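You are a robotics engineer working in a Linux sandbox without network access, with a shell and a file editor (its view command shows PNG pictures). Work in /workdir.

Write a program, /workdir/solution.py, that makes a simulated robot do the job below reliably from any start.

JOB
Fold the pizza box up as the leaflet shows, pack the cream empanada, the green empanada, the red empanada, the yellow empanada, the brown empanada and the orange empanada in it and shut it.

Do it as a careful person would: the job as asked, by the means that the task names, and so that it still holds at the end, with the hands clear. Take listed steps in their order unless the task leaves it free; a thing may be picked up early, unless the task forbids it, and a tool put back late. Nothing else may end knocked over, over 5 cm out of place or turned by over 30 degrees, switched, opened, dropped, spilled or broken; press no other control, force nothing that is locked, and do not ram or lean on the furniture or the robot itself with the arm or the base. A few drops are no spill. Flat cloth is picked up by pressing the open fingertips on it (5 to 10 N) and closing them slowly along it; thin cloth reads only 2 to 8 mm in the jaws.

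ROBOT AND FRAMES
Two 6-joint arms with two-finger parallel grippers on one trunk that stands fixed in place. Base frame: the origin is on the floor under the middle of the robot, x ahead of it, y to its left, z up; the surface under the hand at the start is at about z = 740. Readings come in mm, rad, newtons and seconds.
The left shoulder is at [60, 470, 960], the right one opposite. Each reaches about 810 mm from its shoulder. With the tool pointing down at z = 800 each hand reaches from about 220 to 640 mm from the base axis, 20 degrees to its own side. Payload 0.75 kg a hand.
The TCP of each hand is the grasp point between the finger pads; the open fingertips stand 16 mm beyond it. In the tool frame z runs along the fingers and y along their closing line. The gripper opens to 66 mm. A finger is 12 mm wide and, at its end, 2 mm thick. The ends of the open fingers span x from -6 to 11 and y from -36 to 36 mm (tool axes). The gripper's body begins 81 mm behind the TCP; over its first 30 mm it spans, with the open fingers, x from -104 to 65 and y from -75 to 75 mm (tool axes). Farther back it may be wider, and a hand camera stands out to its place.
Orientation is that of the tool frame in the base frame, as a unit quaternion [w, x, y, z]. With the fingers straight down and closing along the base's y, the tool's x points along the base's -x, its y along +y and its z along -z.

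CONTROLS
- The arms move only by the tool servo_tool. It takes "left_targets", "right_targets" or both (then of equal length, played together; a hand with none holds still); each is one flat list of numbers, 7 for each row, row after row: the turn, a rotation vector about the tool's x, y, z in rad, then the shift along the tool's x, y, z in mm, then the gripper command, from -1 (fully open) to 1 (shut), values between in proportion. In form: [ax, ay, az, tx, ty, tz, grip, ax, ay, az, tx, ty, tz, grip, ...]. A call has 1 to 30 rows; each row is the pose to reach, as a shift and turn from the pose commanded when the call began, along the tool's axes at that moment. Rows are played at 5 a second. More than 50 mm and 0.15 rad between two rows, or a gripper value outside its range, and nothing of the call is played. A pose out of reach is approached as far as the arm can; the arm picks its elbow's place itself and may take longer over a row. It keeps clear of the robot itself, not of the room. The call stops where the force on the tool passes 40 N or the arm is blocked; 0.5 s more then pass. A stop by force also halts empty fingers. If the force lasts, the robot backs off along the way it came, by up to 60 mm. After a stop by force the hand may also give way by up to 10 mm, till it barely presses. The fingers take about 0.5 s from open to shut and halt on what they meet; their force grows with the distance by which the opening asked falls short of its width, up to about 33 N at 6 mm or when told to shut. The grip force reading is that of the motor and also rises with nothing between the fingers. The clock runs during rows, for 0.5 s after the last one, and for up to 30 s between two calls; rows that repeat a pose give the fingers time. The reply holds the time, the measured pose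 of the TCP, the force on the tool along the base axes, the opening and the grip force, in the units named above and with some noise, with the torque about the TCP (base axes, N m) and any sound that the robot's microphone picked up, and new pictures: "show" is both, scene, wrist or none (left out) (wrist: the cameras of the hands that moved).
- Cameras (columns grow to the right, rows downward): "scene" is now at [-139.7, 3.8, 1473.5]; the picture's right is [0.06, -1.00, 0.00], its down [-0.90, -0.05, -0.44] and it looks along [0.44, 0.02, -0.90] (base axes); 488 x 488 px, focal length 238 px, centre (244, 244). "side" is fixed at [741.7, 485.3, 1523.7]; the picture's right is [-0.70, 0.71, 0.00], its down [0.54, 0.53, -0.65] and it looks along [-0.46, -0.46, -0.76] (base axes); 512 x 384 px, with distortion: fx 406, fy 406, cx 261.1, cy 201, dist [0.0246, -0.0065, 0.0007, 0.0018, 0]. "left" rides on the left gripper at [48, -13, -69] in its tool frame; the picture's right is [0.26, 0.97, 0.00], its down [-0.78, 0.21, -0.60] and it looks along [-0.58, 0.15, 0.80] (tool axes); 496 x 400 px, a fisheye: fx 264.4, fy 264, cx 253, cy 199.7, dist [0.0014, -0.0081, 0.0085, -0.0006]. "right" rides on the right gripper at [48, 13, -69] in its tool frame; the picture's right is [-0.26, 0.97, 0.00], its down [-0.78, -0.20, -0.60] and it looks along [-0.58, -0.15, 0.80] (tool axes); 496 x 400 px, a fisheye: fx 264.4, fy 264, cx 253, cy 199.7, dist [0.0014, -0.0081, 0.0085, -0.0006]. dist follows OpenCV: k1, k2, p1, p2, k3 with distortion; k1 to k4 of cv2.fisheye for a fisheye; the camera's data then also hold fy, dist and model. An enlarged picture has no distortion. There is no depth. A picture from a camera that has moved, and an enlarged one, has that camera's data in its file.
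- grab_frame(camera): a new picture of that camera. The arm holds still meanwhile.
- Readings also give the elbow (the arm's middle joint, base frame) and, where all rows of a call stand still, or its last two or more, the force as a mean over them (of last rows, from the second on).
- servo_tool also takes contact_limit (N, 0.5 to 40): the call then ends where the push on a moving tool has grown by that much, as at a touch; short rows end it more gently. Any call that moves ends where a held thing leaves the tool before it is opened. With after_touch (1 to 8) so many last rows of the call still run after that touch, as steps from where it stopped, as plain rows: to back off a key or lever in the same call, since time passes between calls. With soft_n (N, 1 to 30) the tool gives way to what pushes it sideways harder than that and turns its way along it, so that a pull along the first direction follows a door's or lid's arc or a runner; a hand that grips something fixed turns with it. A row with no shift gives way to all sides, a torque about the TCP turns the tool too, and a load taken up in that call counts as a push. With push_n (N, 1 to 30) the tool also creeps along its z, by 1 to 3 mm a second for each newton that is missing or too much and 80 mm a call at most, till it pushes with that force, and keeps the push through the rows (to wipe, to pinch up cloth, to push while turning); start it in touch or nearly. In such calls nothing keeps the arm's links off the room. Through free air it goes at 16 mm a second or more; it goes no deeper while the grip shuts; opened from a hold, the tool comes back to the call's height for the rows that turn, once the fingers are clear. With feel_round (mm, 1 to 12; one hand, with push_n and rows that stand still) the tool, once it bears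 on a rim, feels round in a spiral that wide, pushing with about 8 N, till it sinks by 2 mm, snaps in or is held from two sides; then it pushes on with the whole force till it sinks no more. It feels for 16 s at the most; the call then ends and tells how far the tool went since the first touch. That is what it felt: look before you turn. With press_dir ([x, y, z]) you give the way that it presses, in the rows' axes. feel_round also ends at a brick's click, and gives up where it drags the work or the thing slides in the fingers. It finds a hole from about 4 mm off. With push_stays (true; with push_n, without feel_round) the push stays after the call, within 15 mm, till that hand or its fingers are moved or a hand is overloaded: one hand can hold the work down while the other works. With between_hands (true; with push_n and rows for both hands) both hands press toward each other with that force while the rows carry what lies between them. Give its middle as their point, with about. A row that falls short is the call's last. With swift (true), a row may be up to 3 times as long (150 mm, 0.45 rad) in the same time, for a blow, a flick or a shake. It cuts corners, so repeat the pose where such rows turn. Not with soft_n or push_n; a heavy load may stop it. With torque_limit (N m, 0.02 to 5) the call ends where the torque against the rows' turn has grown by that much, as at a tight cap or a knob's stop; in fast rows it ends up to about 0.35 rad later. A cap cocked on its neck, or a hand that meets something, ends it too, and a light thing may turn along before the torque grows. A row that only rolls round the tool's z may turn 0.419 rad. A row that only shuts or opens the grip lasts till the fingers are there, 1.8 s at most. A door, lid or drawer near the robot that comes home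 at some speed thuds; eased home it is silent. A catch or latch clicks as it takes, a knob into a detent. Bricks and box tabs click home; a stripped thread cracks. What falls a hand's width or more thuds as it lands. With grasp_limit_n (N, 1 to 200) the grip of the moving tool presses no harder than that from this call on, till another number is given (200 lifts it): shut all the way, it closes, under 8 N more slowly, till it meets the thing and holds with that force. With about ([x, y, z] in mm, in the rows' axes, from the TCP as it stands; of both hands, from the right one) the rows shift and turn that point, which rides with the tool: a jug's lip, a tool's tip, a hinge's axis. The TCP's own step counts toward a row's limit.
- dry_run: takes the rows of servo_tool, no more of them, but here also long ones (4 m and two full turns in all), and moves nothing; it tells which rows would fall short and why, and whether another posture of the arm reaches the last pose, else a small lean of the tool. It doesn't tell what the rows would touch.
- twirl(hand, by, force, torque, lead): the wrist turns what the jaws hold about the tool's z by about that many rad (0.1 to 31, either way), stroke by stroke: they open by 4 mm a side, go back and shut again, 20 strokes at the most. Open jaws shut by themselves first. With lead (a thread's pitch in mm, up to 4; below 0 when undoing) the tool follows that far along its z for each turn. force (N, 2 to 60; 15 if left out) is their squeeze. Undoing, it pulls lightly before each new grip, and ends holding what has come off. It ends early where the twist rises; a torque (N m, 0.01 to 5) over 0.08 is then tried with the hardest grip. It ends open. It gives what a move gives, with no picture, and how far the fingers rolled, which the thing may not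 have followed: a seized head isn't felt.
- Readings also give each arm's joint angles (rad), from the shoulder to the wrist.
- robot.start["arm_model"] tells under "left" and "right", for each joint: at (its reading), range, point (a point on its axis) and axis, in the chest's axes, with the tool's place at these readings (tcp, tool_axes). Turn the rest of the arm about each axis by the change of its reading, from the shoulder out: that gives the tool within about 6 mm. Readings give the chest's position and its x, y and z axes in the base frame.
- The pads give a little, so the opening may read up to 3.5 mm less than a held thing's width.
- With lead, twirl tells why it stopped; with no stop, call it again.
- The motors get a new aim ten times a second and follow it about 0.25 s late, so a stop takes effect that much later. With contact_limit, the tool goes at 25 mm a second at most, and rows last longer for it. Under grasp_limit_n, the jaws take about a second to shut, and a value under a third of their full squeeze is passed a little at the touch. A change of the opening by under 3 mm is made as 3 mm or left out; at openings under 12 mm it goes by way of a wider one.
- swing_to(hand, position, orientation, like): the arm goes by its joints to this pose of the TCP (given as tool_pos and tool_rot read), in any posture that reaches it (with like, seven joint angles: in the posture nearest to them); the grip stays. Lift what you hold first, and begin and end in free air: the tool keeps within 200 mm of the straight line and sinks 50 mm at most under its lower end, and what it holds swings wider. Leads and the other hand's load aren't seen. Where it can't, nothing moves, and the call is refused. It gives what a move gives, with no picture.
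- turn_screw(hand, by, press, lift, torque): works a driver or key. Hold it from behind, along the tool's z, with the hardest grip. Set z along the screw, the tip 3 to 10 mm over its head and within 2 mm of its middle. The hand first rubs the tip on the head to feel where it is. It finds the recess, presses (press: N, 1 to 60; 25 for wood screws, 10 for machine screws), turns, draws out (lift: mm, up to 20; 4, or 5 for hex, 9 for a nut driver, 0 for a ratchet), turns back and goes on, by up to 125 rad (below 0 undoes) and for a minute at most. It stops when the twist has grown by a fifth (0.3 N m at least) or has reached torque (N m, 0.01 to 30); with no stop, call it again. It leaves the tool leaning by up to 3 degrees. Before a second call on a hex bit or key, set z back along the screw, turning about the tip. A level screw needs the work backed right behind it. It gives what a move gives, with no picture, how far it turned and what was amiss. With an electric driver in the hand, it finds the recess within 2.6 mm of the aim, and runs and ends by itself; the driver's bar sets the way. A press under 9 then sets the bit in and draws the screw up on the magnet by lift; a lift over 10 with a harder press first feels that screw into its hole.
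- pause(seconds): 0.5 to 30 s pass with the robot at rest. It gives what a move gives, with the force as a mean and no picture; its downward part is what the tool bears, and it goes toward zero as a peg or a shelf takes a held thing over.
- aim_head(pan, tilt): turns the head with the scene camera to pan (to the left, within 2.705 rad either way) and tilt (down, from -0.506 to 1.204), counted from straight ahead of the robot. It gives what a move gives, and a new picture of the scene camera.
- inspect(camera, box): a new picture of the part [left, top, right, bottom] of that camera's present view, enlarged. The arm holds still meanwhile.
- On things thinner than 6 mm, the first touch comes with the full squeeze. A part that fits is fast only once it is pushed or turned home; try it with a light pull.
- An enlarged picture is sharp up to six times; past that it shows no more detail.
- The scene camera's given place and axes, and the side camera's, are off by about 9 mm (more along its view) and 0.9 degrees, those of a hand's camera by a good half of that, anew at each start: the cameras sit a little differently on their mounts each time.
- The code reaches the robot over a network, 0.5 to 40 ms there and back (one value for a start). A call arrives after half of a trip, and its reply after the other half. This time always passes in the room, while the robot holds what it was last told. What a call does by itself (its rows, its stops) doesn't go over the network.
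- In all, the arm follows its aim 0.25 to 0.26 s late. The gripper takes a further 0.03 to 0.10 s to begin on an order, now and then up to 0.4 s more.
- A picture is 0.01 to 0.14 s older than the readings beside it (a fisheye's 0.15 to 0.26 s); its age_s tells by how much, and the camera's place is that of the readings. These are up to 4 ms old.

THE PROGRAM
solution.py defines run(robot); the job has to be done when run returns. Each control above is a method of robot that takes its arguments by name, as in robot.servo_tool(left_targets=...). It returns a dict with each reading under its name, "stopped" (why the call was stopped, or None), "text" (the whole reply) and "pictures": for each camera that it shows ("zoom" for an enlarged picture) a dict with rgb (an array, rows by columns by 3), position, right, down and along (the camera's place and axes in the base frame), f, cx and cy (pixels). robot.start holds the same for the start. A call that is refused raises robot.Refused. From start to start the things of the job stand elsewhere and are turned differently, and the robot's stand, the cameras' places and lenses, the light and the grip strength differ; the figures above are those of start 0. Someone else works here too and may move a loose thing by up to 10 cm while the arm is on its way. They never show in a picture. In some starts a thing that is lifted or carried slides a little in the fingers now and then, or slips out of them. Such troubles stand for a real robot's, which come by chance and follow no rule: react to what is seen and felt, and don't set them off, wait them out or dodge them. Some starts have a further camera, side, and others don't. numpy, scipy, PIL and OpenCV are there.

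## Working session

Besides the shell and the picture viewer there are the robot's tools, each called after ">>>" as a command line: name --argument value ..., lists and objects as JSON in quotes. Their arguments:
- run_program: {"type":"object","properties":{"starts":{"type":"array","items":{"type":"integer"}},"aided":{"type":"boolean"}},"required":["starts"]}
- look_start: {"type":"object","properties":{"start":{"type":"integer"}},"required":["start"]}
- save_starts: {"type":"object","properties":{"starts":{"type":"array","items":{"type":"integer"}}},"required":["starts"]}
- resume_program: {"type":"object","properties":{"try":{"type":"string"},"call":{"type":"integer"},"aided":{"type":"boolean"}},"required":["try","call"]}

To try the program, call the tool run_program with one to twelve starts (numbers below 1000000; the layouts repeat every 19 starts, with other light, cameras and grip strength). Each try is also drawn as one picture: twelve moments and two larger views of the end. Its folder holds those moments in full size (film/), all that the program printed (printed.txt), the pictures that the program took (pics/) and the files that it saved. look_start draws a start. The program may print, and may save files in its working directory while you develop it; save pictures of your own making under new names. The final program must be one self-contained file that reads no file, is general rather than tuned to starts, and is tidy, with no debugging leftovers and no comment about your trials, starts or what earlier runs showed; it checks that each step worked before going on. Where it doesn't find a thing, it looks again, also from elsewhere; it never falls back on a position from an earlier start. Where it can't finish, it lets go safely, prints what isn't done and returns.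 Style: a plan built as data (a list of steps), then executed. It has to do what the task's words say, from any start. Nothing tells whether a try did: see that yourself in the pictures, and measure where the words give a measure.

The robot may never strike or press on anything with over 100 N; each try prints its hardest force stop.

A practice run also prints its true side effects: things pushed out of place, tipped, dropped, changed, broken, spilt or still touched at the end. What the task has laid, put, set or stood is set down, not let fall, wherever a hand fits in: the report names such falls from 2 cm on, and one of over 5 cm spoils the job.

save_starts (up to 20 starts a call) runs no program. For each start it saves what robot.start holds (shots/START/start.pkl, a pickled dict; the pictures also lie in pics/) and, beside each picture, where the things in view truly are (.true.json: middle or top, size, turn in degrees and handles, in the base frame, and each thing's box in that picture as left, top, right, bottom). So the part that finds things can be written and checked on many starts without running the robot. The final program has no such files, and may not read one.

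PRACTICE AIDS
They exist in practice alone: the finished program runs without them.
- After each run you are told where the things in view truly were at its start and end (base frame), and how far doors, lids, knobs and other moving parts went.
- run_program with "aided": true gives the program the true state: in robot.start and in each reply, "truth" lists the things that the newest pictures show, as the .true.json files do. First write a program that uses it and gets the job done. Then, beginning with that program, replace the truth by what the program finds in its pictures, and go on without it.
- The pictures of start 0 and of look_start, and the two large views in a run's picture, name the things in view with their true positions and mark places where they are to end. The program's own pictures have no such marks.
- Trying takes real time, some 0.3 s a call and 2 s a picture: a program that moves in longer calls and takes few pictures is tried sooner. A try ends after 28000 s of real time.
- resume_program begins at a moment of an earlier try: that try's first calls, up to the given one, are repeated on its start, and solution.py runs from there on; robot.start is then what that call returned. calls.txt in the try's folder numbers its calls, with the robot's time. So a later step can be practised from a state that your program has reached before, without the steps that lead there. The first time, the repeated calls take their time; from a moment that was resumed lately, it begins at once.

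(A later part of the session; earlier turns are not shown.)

```bash
cd /workdir; cat src/c_box.py src/d_fold.py
```

```text
# ---------------------------------------------------------------- the box as it is known

MIDDLE = vec(0, -90, 0)


class Head:
    """The scene camera, kept on the work."""

    def __init__(self, rig):
        self.rig, self.Q, self.shift = rig, np.eye(3), np.zeros(3)
        rig.call('aim_head', pan=-.3, tilt=.9)
        self.whole()

    def whole(self):
        self.picture = self.rig.call('grab_frame', camera='scene')['pictures']['scene']
        return View(self.picture, self.shift, self.Q)

    def zoom(self, place, radius):
        view = View(self.picture, self.shift, self.Q)
        half = radius * self.picture['f'] / ((place - view.p) @ view.R[:, 2])
        at = np.clip(view.pixels(place), half, len(view.rgb) - half)
        reply = self.rig.call('inspect', camera='scene', box=[int(v) for v in (*at - half, *at + half)])
        return View(reply['pictures']['zoom'], self.shift, self.Q)

    def correct(self, sketch, site):
        """Puts the camera's place right, given where the blank that it saw truly lies."""
        Q = site.axes @ sketch.B.T
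        self.Q, self.shift = Q @ self.Q, Q @ (self.shift - sketch.c) + site.origin


class Box:
    """Where the blank lies and how its creases stand. doubts holds the range of each crease that has to be measured anew."""

    def __init__(self, rig):
        self.rig, self.head, self.table = rig, Head(rig), None
        self.site, self.angles, self.doubts = Site(vec(400, -280, TABLE + CARD)), dict.fromkeys(PANELS, 0), {}
        self.empanadas = {}

    def site_for(self, arm):
        return Site(self.site.origin + arm.error[:3], self.site.axes, expr(arm.error[3:]))

    def fit(self, view, c, B, pivot, spread, count=1200):
        unknown = [name for name, (low, high) in self.doubts.items() if high - low > 24]
        loose = {name: 2.5 for name, angle in self.angles.items() if angle > 5 and name not in unknown}
        return fit_blank(view, c, B, self.angles, pivot, spread, loose, unknown, count)

    def track(self, at=MIDDLE, radius=340, spread=(14, 14, .5, .2, .2, 3.5)):
        """Follows the box with the scene camera; returns the sketch that fits, if one does."""
        place = self.site.world(at)
        sketch = self.fit(self.head.zoom(place, radius), self.site.origin, self.site.axes, place, spread, 2400)
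        if sketch.match() < .48:
            return None
        self.site = Site(vec(*sketch.c[:2], TABLE + CARD), rz(bearing(sketch.B[:, 0])))
        return sketch

    def search(self):
        """Takes the hands out of the way and looks for the box all over the table."""
        for arm in self.rig.arms:
            arm.park()
        place = self.site.world(MIDDLE)
        sketch = self.table and self.track()
        for radius in (520, 420, 640):
            if not sketch:
                view = self.head.zoom(place, radius)
                best = max((self.fit(view, place - rz(yaw) @ MIDDLE, rz(yaw), place, (90, 130, .1, .05, .05, 5), 6000)
                            for yaw in range(-60, 61, 12)), key=Sketch.merit)
                self.site = Site(best.c, best.B)
                sketch = self.track() if self.table else self.track(spread=(8, 8, 12, .7, .7, 2))
        if not sketch:
            raise Stuck('the box is not to be seen')
        self.measure(sketch, keep_doubts=True)
        return sketch

    def look(self, arm, spread=(5, 5, 3, 1.3, 1.3, 1), least=.42):
        """Learns from this hand's camera how far its reading is off; returns the sketch that fits, if one does."""
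        view, tip, error = arm.view(), arm.now().tip(), arm.likely_error()
        tilt, spread = expr(error[3:]), spread if arm.errors else (16, 16, 8, 3, 3, 3.5)
        sketch = self.fit(view, tip + tilt @ (self.site.origin + error[:3] - tip), tilt @ self.site.axes, tip, spread, 200 * spread[0])
        if sketch.match() < least:
            return None
        origin = tip - self.site.axes @ ((tip - sketch.c) @ sketch.B)
        arm.note_error(np.r_[origin - self.site.origin, logr(sketch.B @ self.site.axes.T)])
        return sketch

    def measure(self, *sketches, keep_doubts=False):
        """Gives each doubtful crease the angle that fits these pictures best."""
        found, names = {}, [name for name in PANELS if name in self.doubts]
        for i, name in enumerate(names):
            tried = np.arange(self.doubts[name][0], self.doubts[name][1] + 1, 2)
            merits = [sum(Sketch(k.view, k.c, k.B, {**k.angles, **found, name: angle}, names[i + 1:]).merit() for k in sketches)
                      for angle in tried]
            weights = np.exp(np.array(merits) - max(merits)) * (np.abs(tried - tried[np.argmax(merits)]) < 7)
            found[name] = np.average(tried, weights=weights)
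        self.angles.update(found)
        self.doubts = self.doubts if keep_doubts else {}
        self.rig.overhead = TABLE + max(150, self.outline()[:, 2].max() + 75)

    def doubt(self, name, down, up):
        self.doubts[name] = (self.angles[name] - down, self.angles[name] + up)

    def outline(self):
        return folded_pieces(panel_frames(self.angles))[0][::4]

    def sight(self, arm, at, R, posture=None, high=170):
        """Finds the box from above a place on it, with the tool turned as it will work there; returns that hand's site."""
        for back, higher in ((50, 0), (60, 10), (100, 40)):
            place = vec(*at, high + higher) + R[:, 0] * (1, 1, 0) * back
            arm.travel(self.site_for(arm).pose(place, R, OPEN), posture)
            far = self.track(vec(0, np.clip(at[1], -240, 30), 0), 240)
            near = self.look(arm, (8, 8, 4, 1.5, 1.5, 1.5), .42 if far else .54)
            if near:
                self.measure(*filter(None, (far, near)))
                return self.site_for(arm)
            if not far:
                break
        raise Stuck('the box is not where it was')


def survey(box):
    """Finds the flat blank, sets the scene camera right by it and by the right hand's view of it, and maps the table."""
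    arm, sketch = box.rig.right, box.search()
    ray = sketch.c - sketch.view.p
    box.site.origin = sketch.c + ray * (TABLE + CARD - sketch.c[2]) / ray[2]
    box.head.correct(sketch, box.site)
    box.sight(arm, MIDDLE[:2], DOWN)
    shift = arm.errors.pop()[1] * (1, 1, 0, 0, 0, 0)
    box.site.origin, box.head.shift = box.site.origin + shift[:3], box.head.shift + shift[:3]
    arm.note_error(arm.error - shift)
    arm.park()
    box.table = Table(box.head.whole(), box.site.origin)


# ---------------------------------------------------------------- sliding the box to where a step has room and reach

# places on the blank to which the right fingertips must get, and where the left ones work
Need = collections.namedtuple('Need', 'right left', defaults=[()])


def placed(places, points):
    """Where these points of the blank lie for each of its places (x, y, turn)."""
    (x, y, yaw), (u, v) = places.T[..., None], np.array(points, float).T[:2]
    return np.stack([x + u * cosd(yaw) - v * sind(yaw), y + u * sind(yaw) + v * cosd(yaw)], -1)


def strain(box, places, need, spare=0):
    """How badly each place suits the hands, in mm of room or reach that are lacking."""
    tips = placed(places, need.right)
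    reach = norm(tips - box.rig.right.points[0][:2])
    lacks = [4 - box.table.room(tips), 16 - box.table.room(tips, True), 226 - tips[..., 0], reach - 565, 225 - reach]
    total = sum(np.maximum(lack.max(1) + spare, 0) for lack in lacks)
    if need.left:
        tips = placed(places, need.left)
        reach = norm(tips - box.rig.left.points[0][:2]).max(1)
        total += (np.maximum(spare - box.table.room(tips, True).min(1), 0) + np.maximum(reach - 640, 0) / 25
                  + np.maximum(np.abs(places[:, 2]) - 12 + spare / 2, 0))
    return total


def crowding(box, places, spare=0):
    """How far, in each place, the box would run into other things or hang over the table's edge."""
    lacks = [3 - box.table.room(placed(places, box.outline()), True), 50 - box.table.room(placed(places, [(0, 0), (0, -200)]))]
    return sum(np.maximum(lack.max(1) + spare, 0) for lack in lacks)


def drag(box, to):
    """Presses on the card and slides it, unturned, till its origin is at this place."""
    arm = box.rig.right
    shoulder = arm.points[0][:2]

    def awkward(at):
        ends = box.site.world(at)[:2] + [(0, 0), to - box.site.origin[:2]]
        return np.abs(norm(ends - shoulder) - 390).max() + 3 * max(290 - ends[:, 0].min(), 0)
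    start = min((vec(u, v, 0) for u in (0, -35, 35) for v in (-50, 0, 30)), key=awkward)
    site = box.sight(arm, start[:2], DOWN)
    end = start + box.site.local(vec(*to, TABLE + CARD))
    arm.go(site.pose(start + Z * 20, DOWN, 10), free=True)
    down = Z * site.local(arm.touch(site.pose(start + Z * 8, DOWN, 10)).tip())[2]
    force = unit(end - start) * 5 - Z * 14
    arm.go(*(site.pose(at + down, DOWN, 10, force=force) for at in (start, end)), site.pose(end + down, DOWN, 10),
           site.pose(end + Z * 20, DOWN, 10), step=12)
    arm.go(site.pose(end + Z * 150, DOWN, 10), free=True)
    if not box.track():
        box.search()


def swivel(box, wall, yaw):
    """Pinches a standing side wall and turns the box about the middle of its floor."""
    arm, (place, way, _) = box.rig.right, FLAPS[wall]

    def pose(site, roll, up, w, by=0):
        angle = box.angles[wall]
        return site.sub((0, 0, 0), by).sub((place[0], -30, 0), way).pose(
            (up * cosd(angle), 0, up * sind(angle)), ry(87 - angle) @ rz(roll) @ DOWN, w, jaw=0 if w == CARD else w)
    turns = np.linspace(0, yaw - bearing(box.site.axes[:, 0]), 7)
    (_, posture), roll = max(((arm.ease([pose(box.site, roll, 20, CARD, by) for by in turns]), roll) for roll in (90, -90)),
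                             key=lambda choice: choice[0][0])
    site = box.sight(arm, (place[0] - 20 * cosd(way), -30), rz(way + roll) @ DOWN, posture)
    arm.go(pose(site, roll, 70, 36), pose(site, roll, 22, 30), free=True)
    arm.go(pose(site, roll, 22, CARD), rows=4)
    arm.go(*(pose(site, roll, 22, CARD, by) for by in turns), turn_step=3)
    arm.go(*(pose(site, roll, up, 30, turns[-1]) for up in (22, 70)), rows=3, free=True)
    box.site = box.site.sub((0, 0, 0), turns[-1])
    arm.go(Pose(box.site.world((0, 0, 170)), arm.goal.R, OPEN), free=True)
    if not box.track():
        box.search()


def arrange(box, needs):
    """Brings the box to where the first of these needs is met, and as many as may be of those that follow."""
    walls = [name for name in ('far side', 'near side') if box.angles[name] > 55]
    spots = grid(np.arange(260, 580, 8), np.arange(-540, -30, 8), 0).reshape(-1, 3)
    for _ in range(7):
        here = vec(*box.site.origin[:2], bearing(box.site.axes[:, 0]))
        places = np.concatenate([spots + Z * yaw for yaw in (here[2], *(range(-24, 25, 4) if walls else ()))])
        way = norm((places - here)[:, :2]) / 400 + .6 * (places[:, 2] != here[2]) + np.abs(places[:, 2]) / 40
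        later = sum(np.minimum(strain(box, places, need, 8), 30) * .04 * .7 ** i for i, need in enumerate(needs[1:4]))
        goal = places[(strain(box, places, needs[0], 10) + crowding(box, places, 8) + way + later).argmin()]
        both = np.array([here, goal])
        now, then = strain(box, both, needs[0]) + crowding(box, both)
        if now < then + 2 or (norm(goal - here) < 9 and goal[2] == here[2]):
            return
        if abs(goal[2] - here[2]) > 3:
            def trouble(wall):
                need = Need([(FLAPS[wall][0][0] * 1.45, -30)])
                return norm((spots - here)[:, :2]) / 4 + sum(strain(box, spots + Z * yaw, need) + crowding(box, spots + Z * yaw)
                                                             for yaw in np.linspace(here[2], goal[2], 3))
            wall = min(walls, key=lambda name: trouble(name).min())
            goal[:2] = spots[trouble(wall).argmin(), :2]
            if norm((goal - here)[:2]) < 16:
                swivel(box, wall, goal[2])
                continue
        drag(box, goal[:2])
    raise Stuck('the box could not be slid into reach')


# ---------------------------------------------------------------- raising a flap that lies on the table

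# name: place on the crease, way out, width
FLAPS = {'far side': ((101.4, 0), 0, 47.6), 'near side': ((-101.4, 0), 180, 47.6), 'far wing': ((97, -270), 0, 40),
         'near wing': ((-97, -270), 180, 40), 'flap': ((0, -358), -90, 40), 'inner': ((0, 154.7), 90, 52.6),
         'front': ((0, 106.6), 90, 54.8)}


class Flap:
    """Folds with one hand: one fingertip holds the card down inside the crease, the other works on the flap's edge."""

    def __init__(self, box, name):
        self.box, self.arm, self.name = box, box.rig.right, name
        self.place, self.way, self.width = FLAPS[name]
        self.edge = self.place + self.width * rz(self.way)[:2, 0]
        self.tall, self.level = 35 * (name == 'front'), -2.6
        self.site, self.drift, choices = self.at_crease(), None, []
        for self.inner, self.cant in itertools.product((1, -1), (9, -9, 20, -20)):
            ease, posture = self.arm.ease([self.pose(0, lean, 46) for lean in range(-3, 47, 7)])
            choices.append((min(ease, .35) + .01 * ease - .003 * abs(self.cant), self.inner, self.cant, posture))
        ease, self.inner, self.cant, self.posture = max(choices, key=first)
        if ease < -.1:
            raise Stuck(f'the {name} is out of reach')

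    def at_crease(self):
        return self.box.site_for(self.arm).sub((*self.place, 0), self.way)

    def attitude(self, lean):
        """The tool is canted and skewed a little so that the lowest corner of the outer finger leads."""
        return ry(-lean) @ rz(-9 * np.sign(self.cant)) @ rx(self.cant) @ rz(90 * self.inner) @ DOWN

    def pose(self, inside, lean, w, press=0, pull=0, moment=0, jaw=None, z=0):
        return self.site.pose((-inside, 0, z + 5 * abs(sind(self.cant))), self.attitude(lean), w, self.inner,
                              (-pull, 0, -press), (0, -moment, 0), jaw)

    def sight(self):
        """Returns the angle at which the flap's edge stands."""
        self.box.sight(self.arm, self.place, rz(self.way) @ self.attitude(0), self.posture)
        R, t = panel_frames(self.box.angles)['top' if self.tall else self.name]
        out, _, rise = (R @ vec(*self.edge, -CARD / 2) + t - vec(*self.place, -CARD / 2)) @ rz(self.way)
        self.site, self.width = self.at_crease(), np.hypot(out, rise)
        return bearing((out, rise))

    def hover(self, inside, z):
        self.arm.go(self.pose(inside, 0, OPEN, z=z), free=True)
        if not self.box.look(self.arm, (3, 3, 2, .7, .7, .5), .36):
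            raise Stuck('the box is not where it was')
        self.site = self.at_crease()

    def settle(self, pose):
        """Takes the place where the inner fingertip has come to rest as the place that this pose meant."""
        shift = self.arm.now().tip(self.inner) - pose.tip(self.inner)
        self.site.origin, self.arm.goal = self.site.origin + shift, pose.moved(shift)

    def land(self, inside, lean):
        self.arm.go(self.pose(inside, lean, OPEN, z=7), free=True)
        self.arm.stick = .5
        for z in range(0, -18, -3):
            self.arm.go(self.pose(inside, lean, OPEN, 13, z=z), step=5)
            if self.arm.force()[2] > 8:
                break
        self.settle(self.pose(inside, lean, OPEN, 13))

    def lean(self):
        across = (self.arm.now().R[:, 1] * -self.inner) @ self.site.tilt @ self.site.axes
        return bearing(across[::2]) - bearing((self.attitude(0)[:, 1] * -self.inner)[::2])

    def rehearse(self, inside):
        """Rolls the hand on its pressed inner fingertip till the outer one bears on the table.

        That tells how the reading drifts per degree of roll, and the lean at which both fingertips touch."""
        arm, leans, places = self.arm, [], []
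        self.land(inside, 24)
        for lean in (21, 14, 7, 3, -1, -4, -7, -10):
            arm.go(self.pose(inside, lean, OPEN, 22), turn_step=3.5, rows=2)
            if lean > 0:
                leans, places = leans + [self.lean()], places + [arm.now().tip(self.inner)]
                self.settle(arm.goal)
                continue
            self.drift, upright = np.polyfit(leans, places, 1)
            lifted = (arm.now().tip(self.inner) - upright - self.drift * self.lean())[2]
            if lifted > 1.2:
                self.level = self.lean() + np.degrees(lifted / OPEN)
                break

    def stroke(self, angle):
        """Pinches the flap's edge and rolls the hand inward, so that the edge is carried up on the pad."""
        arm, n = self.arm, self.width
        rise = n * sind(angle)
        inside = np.sqrt(59 ** 2 - rise ** 2) - n * cosd(angle)

        def span(roll):
            return inside * cosd(roll) + np.sqrt(max(n * n - (rise + inside * sind(roll)) ** 2, 1)) - 2 * sind(roll)
        self.hover(inside, 25 + rise + self.tall)
        if self.drift is None:
            self.rehearse(inside)
            self.site.origin = self.site.origin + self.drift * (self.level - 3)
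        else:
            self.land(inside, 0)
        level = self.level
        arm.go(self.pose(inside, level, OPEN, 14), self.pose(inside, level + .3, span(0) + 4, 24, 3), rows=2)
        level += np.clip(self.level + .2 - self.lean(), -1, 1)
        arm.go(self.pose(inside, level + .3, span(0) - 1, 24, 4, jaw=span(0) - 3), rows=3)
        arm.goal = self.pose(inside, level + .3, arm.now().w, 24, 4, jaw=span(0) - 3)
        base = self.site.origin + (arm.now().tip(self.inner) - arm.goal.tip(self.inner)) * (1, 1, 0)
        caught = slack = asked = arm.now().w - span(0)
        press, pull, done = 24, 4, .3
        self.log = 'L%.1f d%.0f l%.1f w%.1f g%.0f' % (self.level, inside, self.lean() - self.level, caught, arm.grip())  # DEV

        def rolled(roll):
            self.site.origin = base + self.drift * roll
            return self.pose(inside, level + roll, span(roll) + slack, press, pull, min(.6, roll / 20), span(roll) + asked - squeeze)
        stages = (((3, 7), (6.5, 7), (9, 11), (13, 11), (18, 11), (24, 9), (30, 7), (36, 6), (42, 5)) if angle < 8 else
                  ((4, 6), (10, 7), (17, 7), (24, 6), (30, 5), (36, 5), (42, 5)))
        for roll, squeeze in stages:
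            force = (arm.force() - arm.rub() + arm.rub(rolled(done), rolled(roll))) @ self.site.axes
            press += np.clip(30 - force[2], -8, 8 if done < 5 else 3)
            pull += np.clip(10 - force[0], -5, 4 if done < 5 else 2)
            stopped = arm.go(*map(rolled, np.linspace(done + .3, roll, 5 if roll == 9 else 3)), jaw_step=70)
            slack = arm.now().w - span(roll)
            self.log += ' |%.0f w%.0f g%.0f F%.0f,%.0f' % (roll, slack - caught, arm.grip(), *(arm.force() @ self.site.axes)[::2])  # DEV
            if stopped or slack < caught - 14 or (arm.grip() < 3 and roll < 20):
                break
            if arm.grip() < (18 if squeeze > 9 else 6 if roll < 20 else 0):
                asked = min(asked, slack)
            done = roll
        self.let_go(inside, level + roll)

    def flatten(self, angle, end):
        """Closes the jaws over a flap that stands high enough to slide up the pad, and leans in to press it over."""
        arm, n = self.arm, self.width
        inside = 60 - n * cosd(angle) - angle / 15
        flat = end > 170 and inside > n + 4.5
        inside, end = min(n + 7 if flat else 38, inside), min(end, 155 if flat else 165)
        self.hover(inside, 16 + n * sind(angle) + self.tall)
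        self.land(inside, 0)
        base, way, drift = self.site.origin, [], np.zeros(3) if self.drift is None else self.drift
        for fold in np.linspace(angle, end, 21):
            lean = np.clip(fold - 45, 0, 42) if self.tall else np.clip((fold - 65) * .8, 0, 40)
            self.site.origin = base + drift * lean
            on_edge = n * sind(fold - lean) > inside * sind(lean) and fold - lean < 90
            w = inside * cosd(lean) + n * cosd(fold - lean) if on_edge else 0
            w = min(max(w, inside * sind(fold) / sind(fold - lean) * (fold - lean > 45)), OPEN)
            way.append(self.pose(inside, lean, w - 3 * (fold < 80), 22, 8))
        stopped = arm.go(*way)
        self.log = 'flatten to %.0f d%.0f w%.0f/%.0f g%.0f F%.0f,%.0f' % (end, inside, arm.now().w, arm.goal.w, arm.grip(), *(arm.force() @ self.site.axes)[::2])  # DEV
        if flat and not stopped:
            for lean in (25, 15, 5):
                self.site.origin = base + drift * lean
                arm.go(self.pose(inside, lean, 21, 24, 3))
        self.let_go(inside, lean)

    def let_go(self, inside, lean):
        arm = self.arm
        self.settle(self.pose(inside, lean, arm.now().w, 11, jaw=arm.goal.jaw))
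        arm.stick, top = 1, self.width + 15 + self.tall
        lean = max(lean, 25) if arm.now().w < 30 else lean
        arm.go(self.pose(inside, lean, min(OPEN, arm.now().w + 15), 11), self.pose(inside, lean * .4, OPEN, 8),
               self.pose(inside, 0, OPEN, z=3), self.pose(inside, 0, OPEN, z=top), jaw_step=7, turn_step=7, free=True)


def fold(box, name, wanted, end):
    """Bends a flap over as far as the end angle, again and again till it stays at the wanted one."""
    flap = Flap(box, name)
    angle = flap.sight()
    for _ in range(10):
        if angle > wanted:
            return
        box.doubts[name] = (max(box.angles[name] - 20, 0), min(box.angles[name] + (44 if angle < 24 else 66), 115))
        if name == 'front':
            box.doubts.update(top=(0, 24), inner=(40, 110))
        if angle < 24:
            flap.stroke(angle)
        else:
            flap.flatten(angle, end)
        before, angle = angle, flap.sight()
        log(name, flap.log, '=> %.0f' % angle)  # DEV
        if before > wanted - 8:
            end += 8
        if angle < min(before + 2, 24):
            flap.drift = None
    if angle <= wanted:
        raise Stuck(f'the {name} does not stay up')


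# ---------------------------------------------------------------- turning an ear in

class Ear:
    """One fingertip holds the floor down beside the side wall; the other sweeps the ear round its upright crease.

    The sweep and the way back are given as the direction from the one fingertip to the other, and the opening."""

    ANCHOR = vec(85, 65, 0)
    SWEEP = ((30, 66), (50, 66), (70, 66), (85, 60), (100, 50), (110, 39), (120, 28), (126, 18), (130, 9))
    BACK = ((115, 35), (85, 66))

    def __init__(self, box, name):
        self.box, self.arm, self.name, self.side = box, box.rig.right, name, PANELS[name][0]
        self.mirror = vec(1 if 'far' in name else -1, 1 if 'front' in name else -1, 1)
        self.anchor, self.site, choices = self.ANCHOR * self.mirror, box.site_for(self.arm), []
        for self.inner in (1, -1):
            ease, posture = self.arm.ease([self.pose(*to) for to in self.SWEEP])
            facing = self.attitude(30)[:, 0] @ (self.mirror * Y)
            choices.append((min(ease, .3) + .1 * facing, self.inner, posture))
        _, self.inner, self.posture = max(choices, key=first)

    def attitude(self, way, lean=7):
        return rz(bearing(rz(way)[:, 0] * self.mirror)) @ ry(-lean) @ rz(90 * self.inner) @ DOWN

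    def pose(self, way, w, press=0, z=0):
        return self.site.pose(self.anchor + Z * z, self.attitude(way), w, self.inner, (0, 0, -press))

    def sight(self):
        self.site = self.box.sight(self.arm, self.anchor[:2], self.attitude(60, 0), self.posture)
        return self.box.angles[self.name]

    def path(self, angle):
        return self.SWEEP[0 if angle < 15 else 1 if angle < 35 else 2:]

    def sweep(self, angle):
        arm, way = self.arm, self.path(angle)
        arm.go(self.pose(*way[0], z=70), free=True)
        if not self.box.look(arm):
            raise Stuck('the box is not where it was')
        self.site = self.box.site_for(arm)
        self.box.doubts[self.name] = (max(angle - 20, 0), 116)
        self.box.doubt(self.side, 8, 8)
        arm.go(self.pose(*way[0], z=7), free=True)
        for z in range(0, -15, -3):
            arm.go(self.pose(*way[0], 12, z), step=5)
            if arm.force()[2] > 8:
                break
        shift = arm.now().tip(self.inner) - self.pose(*way[0]).tip(self.inner)
        self.site.origin = self.site.origin + shift
        arm.goal = self.pose(*way[0], 12)
        arm.go(*(self.pose(*to, 21) for to in way), jaw_step=4.5, turn_step=4.5)
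        self.log = 'land %s w%.0f g%.0f F%s' % (shift @ self.site.axes, arm.now().w, arm.grip(), np.round(arm.force() @ self.site.axes))  # DEV
        arm.go(*(self.pose(*to, 15) for to in self.BACK), *(self.pose(*self.BACK[-1], z=z) for z in (4, 80)), jaw_step=8, free=True)


class Tuck(Ear):
    """Folds a turned-in ear flat against its wall; the holding fingertip stands beyond the ear's end."""

    ANCHOR = vec(39, 86, 0)
    SWEEP = [(bearing(v), norm(v)) for v in (vec(62.4 - (39.5 + a / 27) * sind(a), 17.1 + (39.5 + a / 27) * cosd(a))
                                             for a in range(40, 180, 15))]
    BACK = SWEEP[8:1:-2]

    def path(self, angle):
        return self.SWEEP


def turn_in(box, method, name, wanted):
    ear = method(box, name)
    angle = ear.sight()
    for _ in range(3):
        if angle > wanted:
            return
        ear.sweep(angle)
        angle = ear.sight()
        log(name, ear.log, '=> %.0f' % angle)  # DEV
    if angle <= wanted:
        raise Stuck(f'the {name} does not stay in')
```

```bash
cd /workdir; cat src/e_lock.py src/f_pack.py src/g_plan.py
```

```text
# ---------------------------------------------------------------- rolling the front wall over

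FRONT, BACK = vec(0, 106.6, 0), vec(0, -106.6, -CARD / 2)


def on_panel(angles, name, v, z=-CARD):
    """Where a point of a panel's middle line gets to: how far out from the front crease and how high."""
    R, t = panel_frames(angles)[name]
    return (R @ vec(0, v, z) + t - FRONT)[1:]


class Helper:
    """The left hand at the front wall. Its places are counted outward and upward from the wall's crease."""

    def __init__(self, box):
        self.box, self.arm = box, box.rig.left
        self.site = box.site_for(self.arm).sub(FRONT)
        for self.lean in range(36, 60, 4):
            if self.arm.ease([self.pose(-14, z, 0) for z in (25, 70)])[0] > .15:
                break
        self.site = box.sight(self.arm, (-40, 160), rx(-self.lean - 8) @ DOWN, high=140).sub(FRONT)

    def pose(self, out, z, w, push=0, press=0, tipped=0, lean=0):
        Q, hinge, R = rx(tipped), BACK - FRONT, ry(-20) @ rx(-max(lean, self.lean + tipped / 2)) @ DOWN
        return self.site.pose(hinge + Q @ (vec(-45, out, z) - hinge), R, w, 1, Q @ vec(0, -push, -press))

    def poke(self, out, z, press=0):
        """Shut fingers near the box's middle line."""
        return self.site.pose((-10, out, z), rx(-max(self.lean + 4, 45)) @ DOWN, 0, force=(0, 0, -press))

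    def tip(self):
        return self.site.local(self.arm.now().tip(1))

    def stand_wall(self, out, push):
        self.arm.go(self.pose(70, 90, OPEN), self.pose(62, 28, OPEN), free=True)
        self.arm.go(self.pose(45, 26, OPEN), self.pose(out, 30, OPEN, push), step=5)

    def hold(self):
        """Pushes the wall nearly upright with the lower finger, then bears on its turned-over part with the upper."""
        upper = on_panel({**self.box.angles, 'front': 80, 'inner': self.box.angles['inner'] + 10}, 'inner', 196)
        across = 10 - upper[0]
        out, w, z = 15, across / cosd(self.lean), max(upper[1] - across * sind(self.lean) / cosd(self.lean), 12)
        self.stand_wall(out, 5)
        for press in (0, 4, 7, 7):
            out += np.clip(5 + self.tip()[2] / 5 - self.tip()[1], -4, 6)
            self.arm.go(self.pose(out, z, w, 5 - press / 2, press), step=4, jaw_step=5, rows=2)

    def back_wall(self):
        """Lifts the upper finger and leaves the lower one behind the wall."""
        _, out, z = self.tip()
        self.arm.go(self.pose(out, z, OPEN, 2), rows=3)

    def over_ridge(self):
        self.arm.go(self.pose(30, 40, OPEN), self.pose(30, 80, 40), self.pose(-15, 62, 0, lean=46), free=True)
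        self.arm.go(self.pose(-15, 46, 0, 1, 6, lean=46), step=5)

    def press_ridge(self, force):
        return self.arm.bear(self.pose(-15, min(self.tip()[2], 52), 0, force / 8, force, lean=46))

    def back_up(self):
        self.arm.go(self.poke(40, 90), self.poke(30, 30), self.poke(3, 30), free=True)

    def leave(self):
        now = self.arm.now()
        self.arm.go(*(Pose(now.p + self.site.axes @ by, now.R, now.w) for by in ((0, 4, 6), (0, 50, 35), (-20, 110, 120))), free=True)


class Anchor:
    """The right hand's fingertips hold the blank down, the hand leaning away from the front wall."""

    def __init__(self, box, at):
        self.arm, self.at = box.rig.right, at
        self.site = box.sight(self.arm, at, DOWN)

    def pose(self, z, press=0):
        return self.site.pose((*self.at, z), rx(20) @ DOWN, 6, -1, (0, 0, -press))

    def press(self):
        self.arm.go(self.pose(80), self.pose(20), free=True)
        self.arm.bear(self.arm.touch(self.pose(8, 25)))

    def lift(self):
        self.arm.go(self.pose(0), self.pose(12), step=3)
        self.arm.go(self.pose(100), free=True)


class Roll:
    """The right hand rolls the front wall over the ears and squeezes it till its tabs click into the floor."""

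    def __init__(self, box):
        self.rig, self.arm = box.rig, box.rig.right
        self.site = box.sight(self.arm, (60, -20), DOWN, high=130).sub(FRONT)

    def pose(self, out, z, w, press=0, pull=0, lean=0, jaw=None):
        return self.site.pose((62, out, z), rx(lean) @ DOWN, w, -1, (0, pull, -press), jaw=jaw)

    def tip(self):
        return self.site.local(self.arm.now().tip(-1))

    def free_ears(self):
        """Lifts the inner wall off the ears, so that they spring back against the front wall."""
        self.arm.go(self.pose(-40, 75, 46), self.pose(-75, 90, OPEN, lean=42), self.pose(-70, 27, OPEN, lean=42), free=True)
        self.arm.go(*(self.pose(*at, OPEN, lean=42) for at in ((-36, 27), (-30, 50), (-22, 72), (-70, 85))), step=6, free=True)

    def turn_down(self, helper):
        arm = self.arm
        arm.go(self.pose(-70, 100, 46), self.pose(-30, 84, 46), free=True)
        arm.go(self.pose(-32, 52, 46, 8, 3), step=4)
        helper.back_wall()
        for press, pull in ((14, 5), (20, 7), (27, 10), (27, 3), (27, 12), (27, 0), (27, 12), (27, 5)):
            z = min(self.tip()[2], 60)
            if z < 40:
                return True
            arm.go(self.pose(3 - np.sqrt(35 ** 2 - (55 - z) ** 2), z - 2, 44, press, pull), rows=4)
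        return self.tip()[2] < 40

    def straddle(self):
        self.arm.go(self.pose(-30, 84, 46), self.pose(-30, 25, 46), step=15, free=True)

    def pinch(self):
        self.arm.go(*(self.pose(3 - max(jaw, 9), 17, max(jaw, 9), jaw=jaw) for jaw in (32, 22, 12, 0)), rows=3)
        self.rig.call('pause', seconds=1.5)

    def seat(self):
        """Rolls the pinch inward, which draws the inner wall down."""
        _, out, z = self.tip()
        self.arm.go(*(self.pose(out, z - lean / 3, 9, lean=lean, jaw=0) for lean in (6, 12, 3)), rows=3)

    def ease(self, w):
        _, out, z = self.site.local(self.arm.now().tip())
        self.arm.go(self.pose(out - w / 2 - 1, z, w), rows=4)

    def let_go(self):
        self.ease(16)
        self.ease(34)
        self.arm.go(self.pose(self.tip()[1], 70, 34), self.pose(-70, 130, OPEN), free=True)


def roll_over(box):
    rig = box.rig
    if box.angles['front'] < 80:
        rig.clicks, anchor = 0, Anchor(box, (-35, 0))
        anchor.press()
        helper = Helper(box)
        helper.hold()
        anchor.lift()
        box.doubts.update({'front': (40, 100), 'top': (0, 40), 'inner': (40, 120), 'far front ear': (60, 120), 'near front ear': (60, 120)})
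        roll = Roll(box)
        box.doubts.update(front=(40, 96), top=(0, 90), inner=(50, 120))
        if not roll.turn_down(helper):
            roll.free_ears()
            if not roll.turn_down(helper):
                raise Stuck('the front wall does not roll over the ears')
    else:
        helper, roll = Helper(box), Roll(box)
        roll.straddle()
    roll.pinch()
    helper.over_ridge()
    for move in (lambda: helper.press_ridge(36), lambda: roll.ease(14), roll.pinch, roll.seat) * 2 + (lambda: helper.press_ridge(36),):
        if rig.clicks < 2:
            move()
    roll.let_go()
    helper.leave()
    box.angles.update({name: 90 for name in PANELS if name in ('top', 'inner') or 'front' in name or 'side' in name})
    box.doubts = {'front': (40, 92)}
    box.sight(rig.right, (0, 0), DOWN)
    if box.angles['front'] < 80 or not rig.clicks:
        box.doubts.update({'far side': (70, 90), 'near side': (70, 90), 'front': (40, 92), 'top': (30, 90), 'inner': (50, 120)})
        raise Stuck('the front wall has not locked')
    rig.left.park()


# ---------------------------------------------------------------- the back wall and the lid

def tip_tray(box):
    """Starts the back crease: the right hand holds the back wall down, the left swings the tray up and back."""
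    anchor = Anchor(box, (0, -140))
    anchor.press()
    helper = Helper(box)
    box.doubts.update(back=(0, 40))
    helper.stand_wall(2, 8)
    tipped = [helper.pose(0, 32, OPEN, 10, tipped=angle) for angle in range(0, 60, 6)]
    while len(tipped) > 6 and helper.arm.ease(tipped)[0] < .08:
        tipped.pop()
    helper.arm.go(*tipped[1:], *tipped[:3:-1], helper.pose(0, 32, OPEN, 3, tipped=20), step=10)
    anchor.lift()
    helper.arm.go(*(helper.pose(0, 32, OPEN, tipped=angle) for angle in (14, 7, 0)), helper.pose(40, 35, OPEN), step=6, free=True)
    helper.leave()
    box.sight(box.rig.right, (0, -200), DOWN)
    if box.angles['back'] < 5:
        raise Stuck('the back crease has not given')


class Lid:
    """The right hand at the lid."""

    # back wall, lid, how far along the lid the fingertip bears, the hand's lean
    RISE = ((30, 0, 175, 62), (55, 0, 165, 62))

    def __init__(self, box, at, lean):
        self.box, self.arm = box, box.rig.right
        self.site = box.sight(self.arm, at, rx(lean) @ DOWN, high=max(170, box.rig.overhead - TABLE - 40))

    def grasp(self, back, w, off=0):
        angles = self.box.angles
        R, t = panel_frames({'back': back, 'lid': angles['lid'], 'flap': min(angles['flap'], 120 - back)})['flap']
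        return self.site.pose(R @ vec(0, -372 - off, -CARD / 2) + t, R @ rx(90) @ DOWN, w, jaw=0 if w == CARD else w)

    def pose(self, back, lid, along, lean, w=0, off=0):
        out, z = on_panel({'back': back, 'lid': lid}, 'lid', -155 - along, -CARD - off)
        return self.site.pose(FRONT + (0, out, max(z, 6)), rx(lean) @ DOWN, w, 1)

    def work_crease(self):
        """Takes the lid by its flap, swings it up about the back crease and lays it down again."""
        arm, back = self.arm, self.box.angles['back']
        arm.go(self.grasp(back, 36, 60), self.grasp(back, 32, 4), free=True)
        arm.go(self.grasp(back, CARD), rows=4)
        arm.go(*(self.grasp(angle, CARD) for angle in np.linspace(back, 80, 9)), step=14)
        arm.go(*(self.grasp(angle, CARD) for angle in np.linspace(70, 26, 5)), step=20)
        arm.go(self.grasp(26, 24), self.grasp(26, 24, 70), rows=3, free=True)

    def get_under(self):
        beside = self.pose(16, 0, 290, 55, off=30)
        self.arm.go(Pose((*beside.p[:2], self.arm.goal.p[2]), beside.R, 0), beside, self.pose(16, 0, 178, 60, off=34),
                    turn_step=7, free=True)

    def stand(self):
        """Pushes the back wall upright and the lid on over it, and lets them come back as far as they will."""
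        self.arm.go(*(self.pose(*to) for to in (*self.RISE, (90, 0, 150, 58), (90, 20, 150, 55), (90, 38, 150, 50))), step=14)
        self.arm.go(*(self.pose(*to) for to in ((80, 20, 150, 58), (55, 10, 165, 62), (28, 0, 175, 62))), step=14)
        beside = self.pose(28, 0, 290, 55)
        self.arm.go(beside, beside.moved(Z * 130), free=True)


def raise_back(box):
    helper, lid = Helper(box), Lid(box, (0, -330), 25)
    helper.back_up()
    if box.angles['back'] < 24:
        lid.work_crease()
    box.doubts.update(back=(0, 70), lid=(-4, 50))
    lid.get_under()
    lid.stand()
    helper.leave()
    box.search()
    box.doubts = {}
    if box.angles['back'] + box.angles['lid'] < 26:
        raise Stuck('the back wall does not stay up')


def shut(box):
    """The right hand brings the lid down and holds it by its rear edge; the left one tucks the flap in and presses it home."""
    left, right = box.rig.arms
    helper, lid = Helper(box), Lid(box, (0, -60), 20)

    def gap():
        box.doubts = {'back': (76, 92), 'lid': (40, 100), 'flap': (36, 100)}
        sketch = box.track(vec(0, 0, 40), 200)
        if not sketch:
            raise Stuck('the box is not where it was')
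        box.measure(sketch, keep_doubts=True)
        return 180 - box.angles['back'] - box.angles['lid']

    def at_flap(opening, flap, along=27):
        return on_panel({'back': back, 'lid': 180 - back - opening, 'flap': flap}, 'flap', -358 - along)
    helper.back_up()
    try:
        lid.get_under()
        right.go(*(lid.pose(*to) for to in (*lid.RISE, (70, 20, 150, 58), (85, 30, 125, 50, 15), (90, 45, 85, 35, 45))), step=14)
        right.go(*(lid.pose(*to) for to in ((90, 45, 50, 28, OPEN), (90, 60, 44, 30, OPEN), (90, 63, 48, 34, 58))), step=5)
        hold, opening = right.goal, gap()
        for _ in range(4):
            if not 17 < opening < 21.5:
                hold = hold.moved(-Z * np.clip(.75 * (opening - 19), -6, 8))
                right.go(hold, rows=3)
                opening = gap()
        back, flap, helper.site = box.angles['back'], box.angles['flap'], box.site_for(left).sub(FRONT)
        ahead = at_flap(opening, flap) + (25, 5)
        left.go(helper.poke(60, 35), helper.poke(60, ahead[1]), helper.poke(*ahead), free=True)
        left.go(*(helper.poke(*at_flap(*to)) for to in ((opening, flap), (opening, 80), (opening - 1, 112))), step=4)
        for lower, along in ((15, 27), (11, 24), (7, 14)):
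            right.go(hold.moved(-Z * .8 * (opening - lower)), rows=2)
            left.go(helper.poke(*at_flap(lower, 112, along)), step=4)
        left.go(helper.poke(*helper.tip()[1:] + (25, 6)), step=3)
        right.go(hold.moved(-Z * (opening + 1)), step=2)
        left.go(helper.poke(20, 110), helper.poke(-30, 100), free=True)
        left.go(helper.poke(-30, 51), helper.poke(-30, 51, 10), step=5)
        left.go(helper.poke(-30, 60), step=3)
        right.go(*(hold.moved(lid.site.axes @ by) for by in ((0, -8, -10), (0, -20, 30))), step=3)
        right.go(hold.moved(lid.site.axes @ (0, -120, 130)), free=True)
        helper.leave()
        opening = gap()
    finally:
        box.doubts = {'back': (20, 92), 'lid': (0, 100), 'flap': (36, 100)}
    if opening > 3:
        raise Stuck('the lid does not stay shut')


# ---------------------------------------------------------------- packing

SLOTS = dict(zip(COLOURS, [vec(u, v, 0) for u, v in ((51, -44), (-51, -44), (0, -44), (51, 40), (0, 40), (-51, 40))]))
HAND_OVER = SLOTS['orange']
SOFT_GRIP, CARRY = 5, 70


def find(box, colour):
    """Where an empanada lies and the way of its straight edge, as the scene camera shows it."""
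    for arm in box.rig.arms:
        arm.park()
    if not box.empanadas:
        whole = box.head.whole()
        middle = np.median([spot(whole, name, vec(470, 100), 250)[1] for name in COLOURS], 0)
        view = box.head.zoom(middle, 220)
        box.empanadas = {name: spot(view, name, middle, 150)[1] for name in COLOURS}
    near = box.empanadas[colour]
    for within, least in ((24, .28), (130, .33), (300, .33)):
        score, place, way = spot(box.head.zoom(near, max(within + 60, 200)), colour, near, within)
        log('find', colour, within, '%.2f' % score, place, way, nearest(place))  # DEV
        if score > least:
            box.empanadas[colour] = place
            return place, way
    raise Stuck(f'the {colour} empanada is not to be seen')


def plan_carry(box, place, way, slot):
    """The hand, its posture and its turns at the empanada and in the box that make the easiest carry; None if there is none."""
    for lean, cant in ((0, 0), (10, 0), (20, 0), (10, 7), (10, -7), (20, 7), (20, -7), (30, 0), (30, 8), (30, -8)):
        choices, held = [], rx(cant) @ ry(-lean) @ DOWN
        for arm, flip, turned in itertools.product(box.rig.arms, (0, 180), (90, -90)):
            start, end = ROOM.pose(place, rz(way + flip) @ held, OPEN), box.site.pose(slot, rz(turned) @ held, OPEN)
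            if start.clears_platform() and end.clears_platform():
                ease, posture = arm.ease([start, *(start.blend(end, t).moved(Z * CARRY) for t in (0, .33, .67, 1)), end])
                choices.append((min(ease, .4) - norm(logr(start.R.T @ end.R)) / 50, arm, posture, start.R, rz(turned) @ held, slot))
        if choices and max(map(first, choices)) > .12:
            return max(choices, key=first)[1:]
    return None


def carry(box, colour, way, arm, posture, at_pick, in_box, slot):
    place, site = box.empanadas[colour], Site(arm.error[:3], tilt=expr(arm.error[3:]))
    arm.travel(site.pose(place + Z * 110, at_pick, OPEN), posture)
    site.tilt = expr(arm.likely_error()[3:])
    arm.go(site.pose(place + Z * 50, at_pick, OPEN), free=True)
    view, tip = arm.view(), arm.now().tip()
    view.R, view.p = site.tilt.T @ view.R, site.local(tip + (view.p - tip) @ site.tilt)
    score, place, seen = spot(view, colour, place, 26)
    log('near', colour, arm.name, '%.2f' % score, place, seen, nearest(place), 'lean %.0f' % np.degrees(np.arccos(-at_pick[2, 2])), slot)  # DEV
    if score < .28 or abs(sind(seen - way)) > .4:
        raise Stuck(f'the {colour} empanada is not where it was')
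    R = rz(wrap(2 * (seen - way)) / 4) @ at_pick
    arm.go(site.pose(place + Z * 22, R, 62), site.pose(place + Z * 4, R, 62), step=12, free=True)
    rest = arm.touch(site.pose(place, R, 62), 15).moved(Z * 3)
    grasp = Pose(rest.p, rest.R, 36, jaw=0)
    arm.go(rest, rows=2)
    arm.go(grasp, grasp, rows=5, jaw_step=OPEN, grasp_limit_n=SOFT_GRIP)
    log('   grasp', site.local(arm.now().tip()), 'w%.1f g%.1f' % (arm.now().w, arm.grip()))  # DEV
    site = box.site_for(arm)
    if (arm.now().w < 20 or arm.go(grasp.moved(Z * CARRY), step=14, carrying=True)
            or arm.go(site.pose(slot + Z * CARRY, in_box, 36, jaw=0), step=24, free=True, carrying=True) or arm.now().w < 20):
        raise Stuck(f'the {colour} empanada has slipped')
    if not box.look(arm, (8, 8, 3, 1, 1, 1), .4) and box.track(spread=(50, 50, .5, .2, .2, 6)):
        arm.go(box.site_for(arm).pose(slot + Z * CARRY, in_box, 36, jaw=0), step=24, free=True)
        box.look(arm, (8, 8, 3, 1, 1, 1), .4)
    site = box.site_for(arm)
    arm.go(*(site.pose(slot + Z * z, in_box, 36, jaw=0) for z in (CARRY - 15, 25)), step=14, free=True)
    arm.go(site.pose(slot + Z * 5, in_box, 36, jaw=0), step=7)
    log('   set', site.local(arm.now().tip()), 'w%.1f g%.1f' % (arm.now().w, arm.grip()), arm.force())  # DEV
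    w = arm.now().w + 11
    box.empanadas[colour] = box.site.world(slot + Z * 7)
    arm.go(*(site.pose(slot + Z * z, in_box, w) for z in (5, 30, 110)), rows=3, free=True)


def pack(box, colour):
    """Carries an empanada to its slot, by way of the last slot where no one hand reaches both it and its own."""
    for _ in range(4):
        place, way = find(box, colour)
        box.search()
        if norm((box.site.local(place) - SLOTS[colour])[:2]) < 16:
            return
        plan = plan_carry(box, place, way, SLOTS[colour]) or plan_carry(box, place, way, HAND_OVER)
        if not plan:
            raise Stuck(f'the {colour} empanada is out of reach')
        carry(box, colour, way, *plan)
    raise Stuck(f'the {colour} empanada does not stay in its place')


# ---------------------------------------------------------------- the plan

Step = collections.namedtuple('Step', 'name need act arguments', defaults=[()])

FAR_SIDE, NEAR_SIDE = (Need([(e * 155, v) for v in (-20, 20)]) for e in (1, -1))
FAR_WING, NEAR_WING = (Need([(e * 144, v) for v in (-290, -250)]) for e in (1, -1))
AT_FRONT = [(-45, 135), (-10, 115)]

PLAN = [
    Step('find the blank', None, survey),
    Step('raise the far side', FAR_SIDE, fold, ('far side', 72, 152)),
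    Step('raise the near side', NEAR_SIDE, fold, ('near side', 72, 152)),
    Step('turn the near front ear in', Need([(-148, 65)]), turn_in, (Ear, 'near front ear', 62)),
    Step('turn the near back ear in', Need([(-148, -65)]), turn_in, (Ear, 'near back ear', 56)),
    Step('turn the far back ear in', Need([(148, -65)]), turn_in, (Ear, 'far back ear', 56)),
    Step('turn the far front ear in', Need([(148, 65)]), turn_in, (Ear, 'far front ear', 62)),
    Step('crease the inner wall', Need([(-50, 214), (0, 214)]), fold, ('inner', 58, 135)),
    Step('raise the front wall', Need([(-50, 170), (0, 170)]), fold, ('front', 44, 105)),
    Step('roll the front wall over', Need([(130, 70), (-70, 0)], AT_FRONT), roll_over),
    Step('tuck the far back ear in', Need([(135, -86), (-50, -86)]), turn_in, (Tuck, 'far back ear', 86)),
    Step('fold the far wing in', FAR_WING, fold, ('far wing', 87, 180)),
    Step('tuck the near back ear in', Need([(-110, -86), (70, -86)]), turn_in, (Tuck, 'near back ear', 86)),
    Step('fold the near wing in', NEAR_WING, fold, ('near wing', 87, 180)),
    Step('fold the flap in', Need([(-60, -405), (70, -405)]), fold, ('flap', 46, 108)),
    Step('crease the back wall', Need([(-60, -140), (70, -140)], AT_FRONT + [(-45, 60)]), tip_tray),
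    Step('raise the back wall', Need([(-60, -370), (70, -370)], AT_FRONT), raise_back),
    Step('slide the box to the sheet', Need([(-70, -60), (70, -60), (-60, -370), (70, -370)], AT_FRONT + [(51, -44)] * 2), Box.search),
    *(Step(f'pack the {colour} empanada', None, pack, (colour,)) for colour in COLOURS),
    Step('shut the lid', None, shut),
]
TRIES = 4


def run(robot):
    rig = Rig(robot)
    box = Box(rig)
    for number, step in enumerate(PLAN):
        for attempt in range(TRIES):
            try:
                begin(box, step, attempt)  # DEV
                if attempt and box.table:
                    box.search()
                    box.table = Table(box.head.whole(), box.site.origin) if step.need else box.table
                if step.need:
                    arrange(box, [later.need for later in PLAN[number:] if later.need])
                step.act(box, *step.arguments)
                break
            except (Stuck, robot.Refused) as trouble:
                reason = trouble
                log('TROUBLE', trouble)  # DEV
                for arm in rig.arms[::-1]:
                    arm.withdraw()
        else:
            print(f'Stopped, because {reason}. Not done: ' + '; '.join(step.name for step in PLAN[number:]) + '.')
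            break
    for arm in rig.arms:
        arm.park()
    finish(box)  # DEV
```

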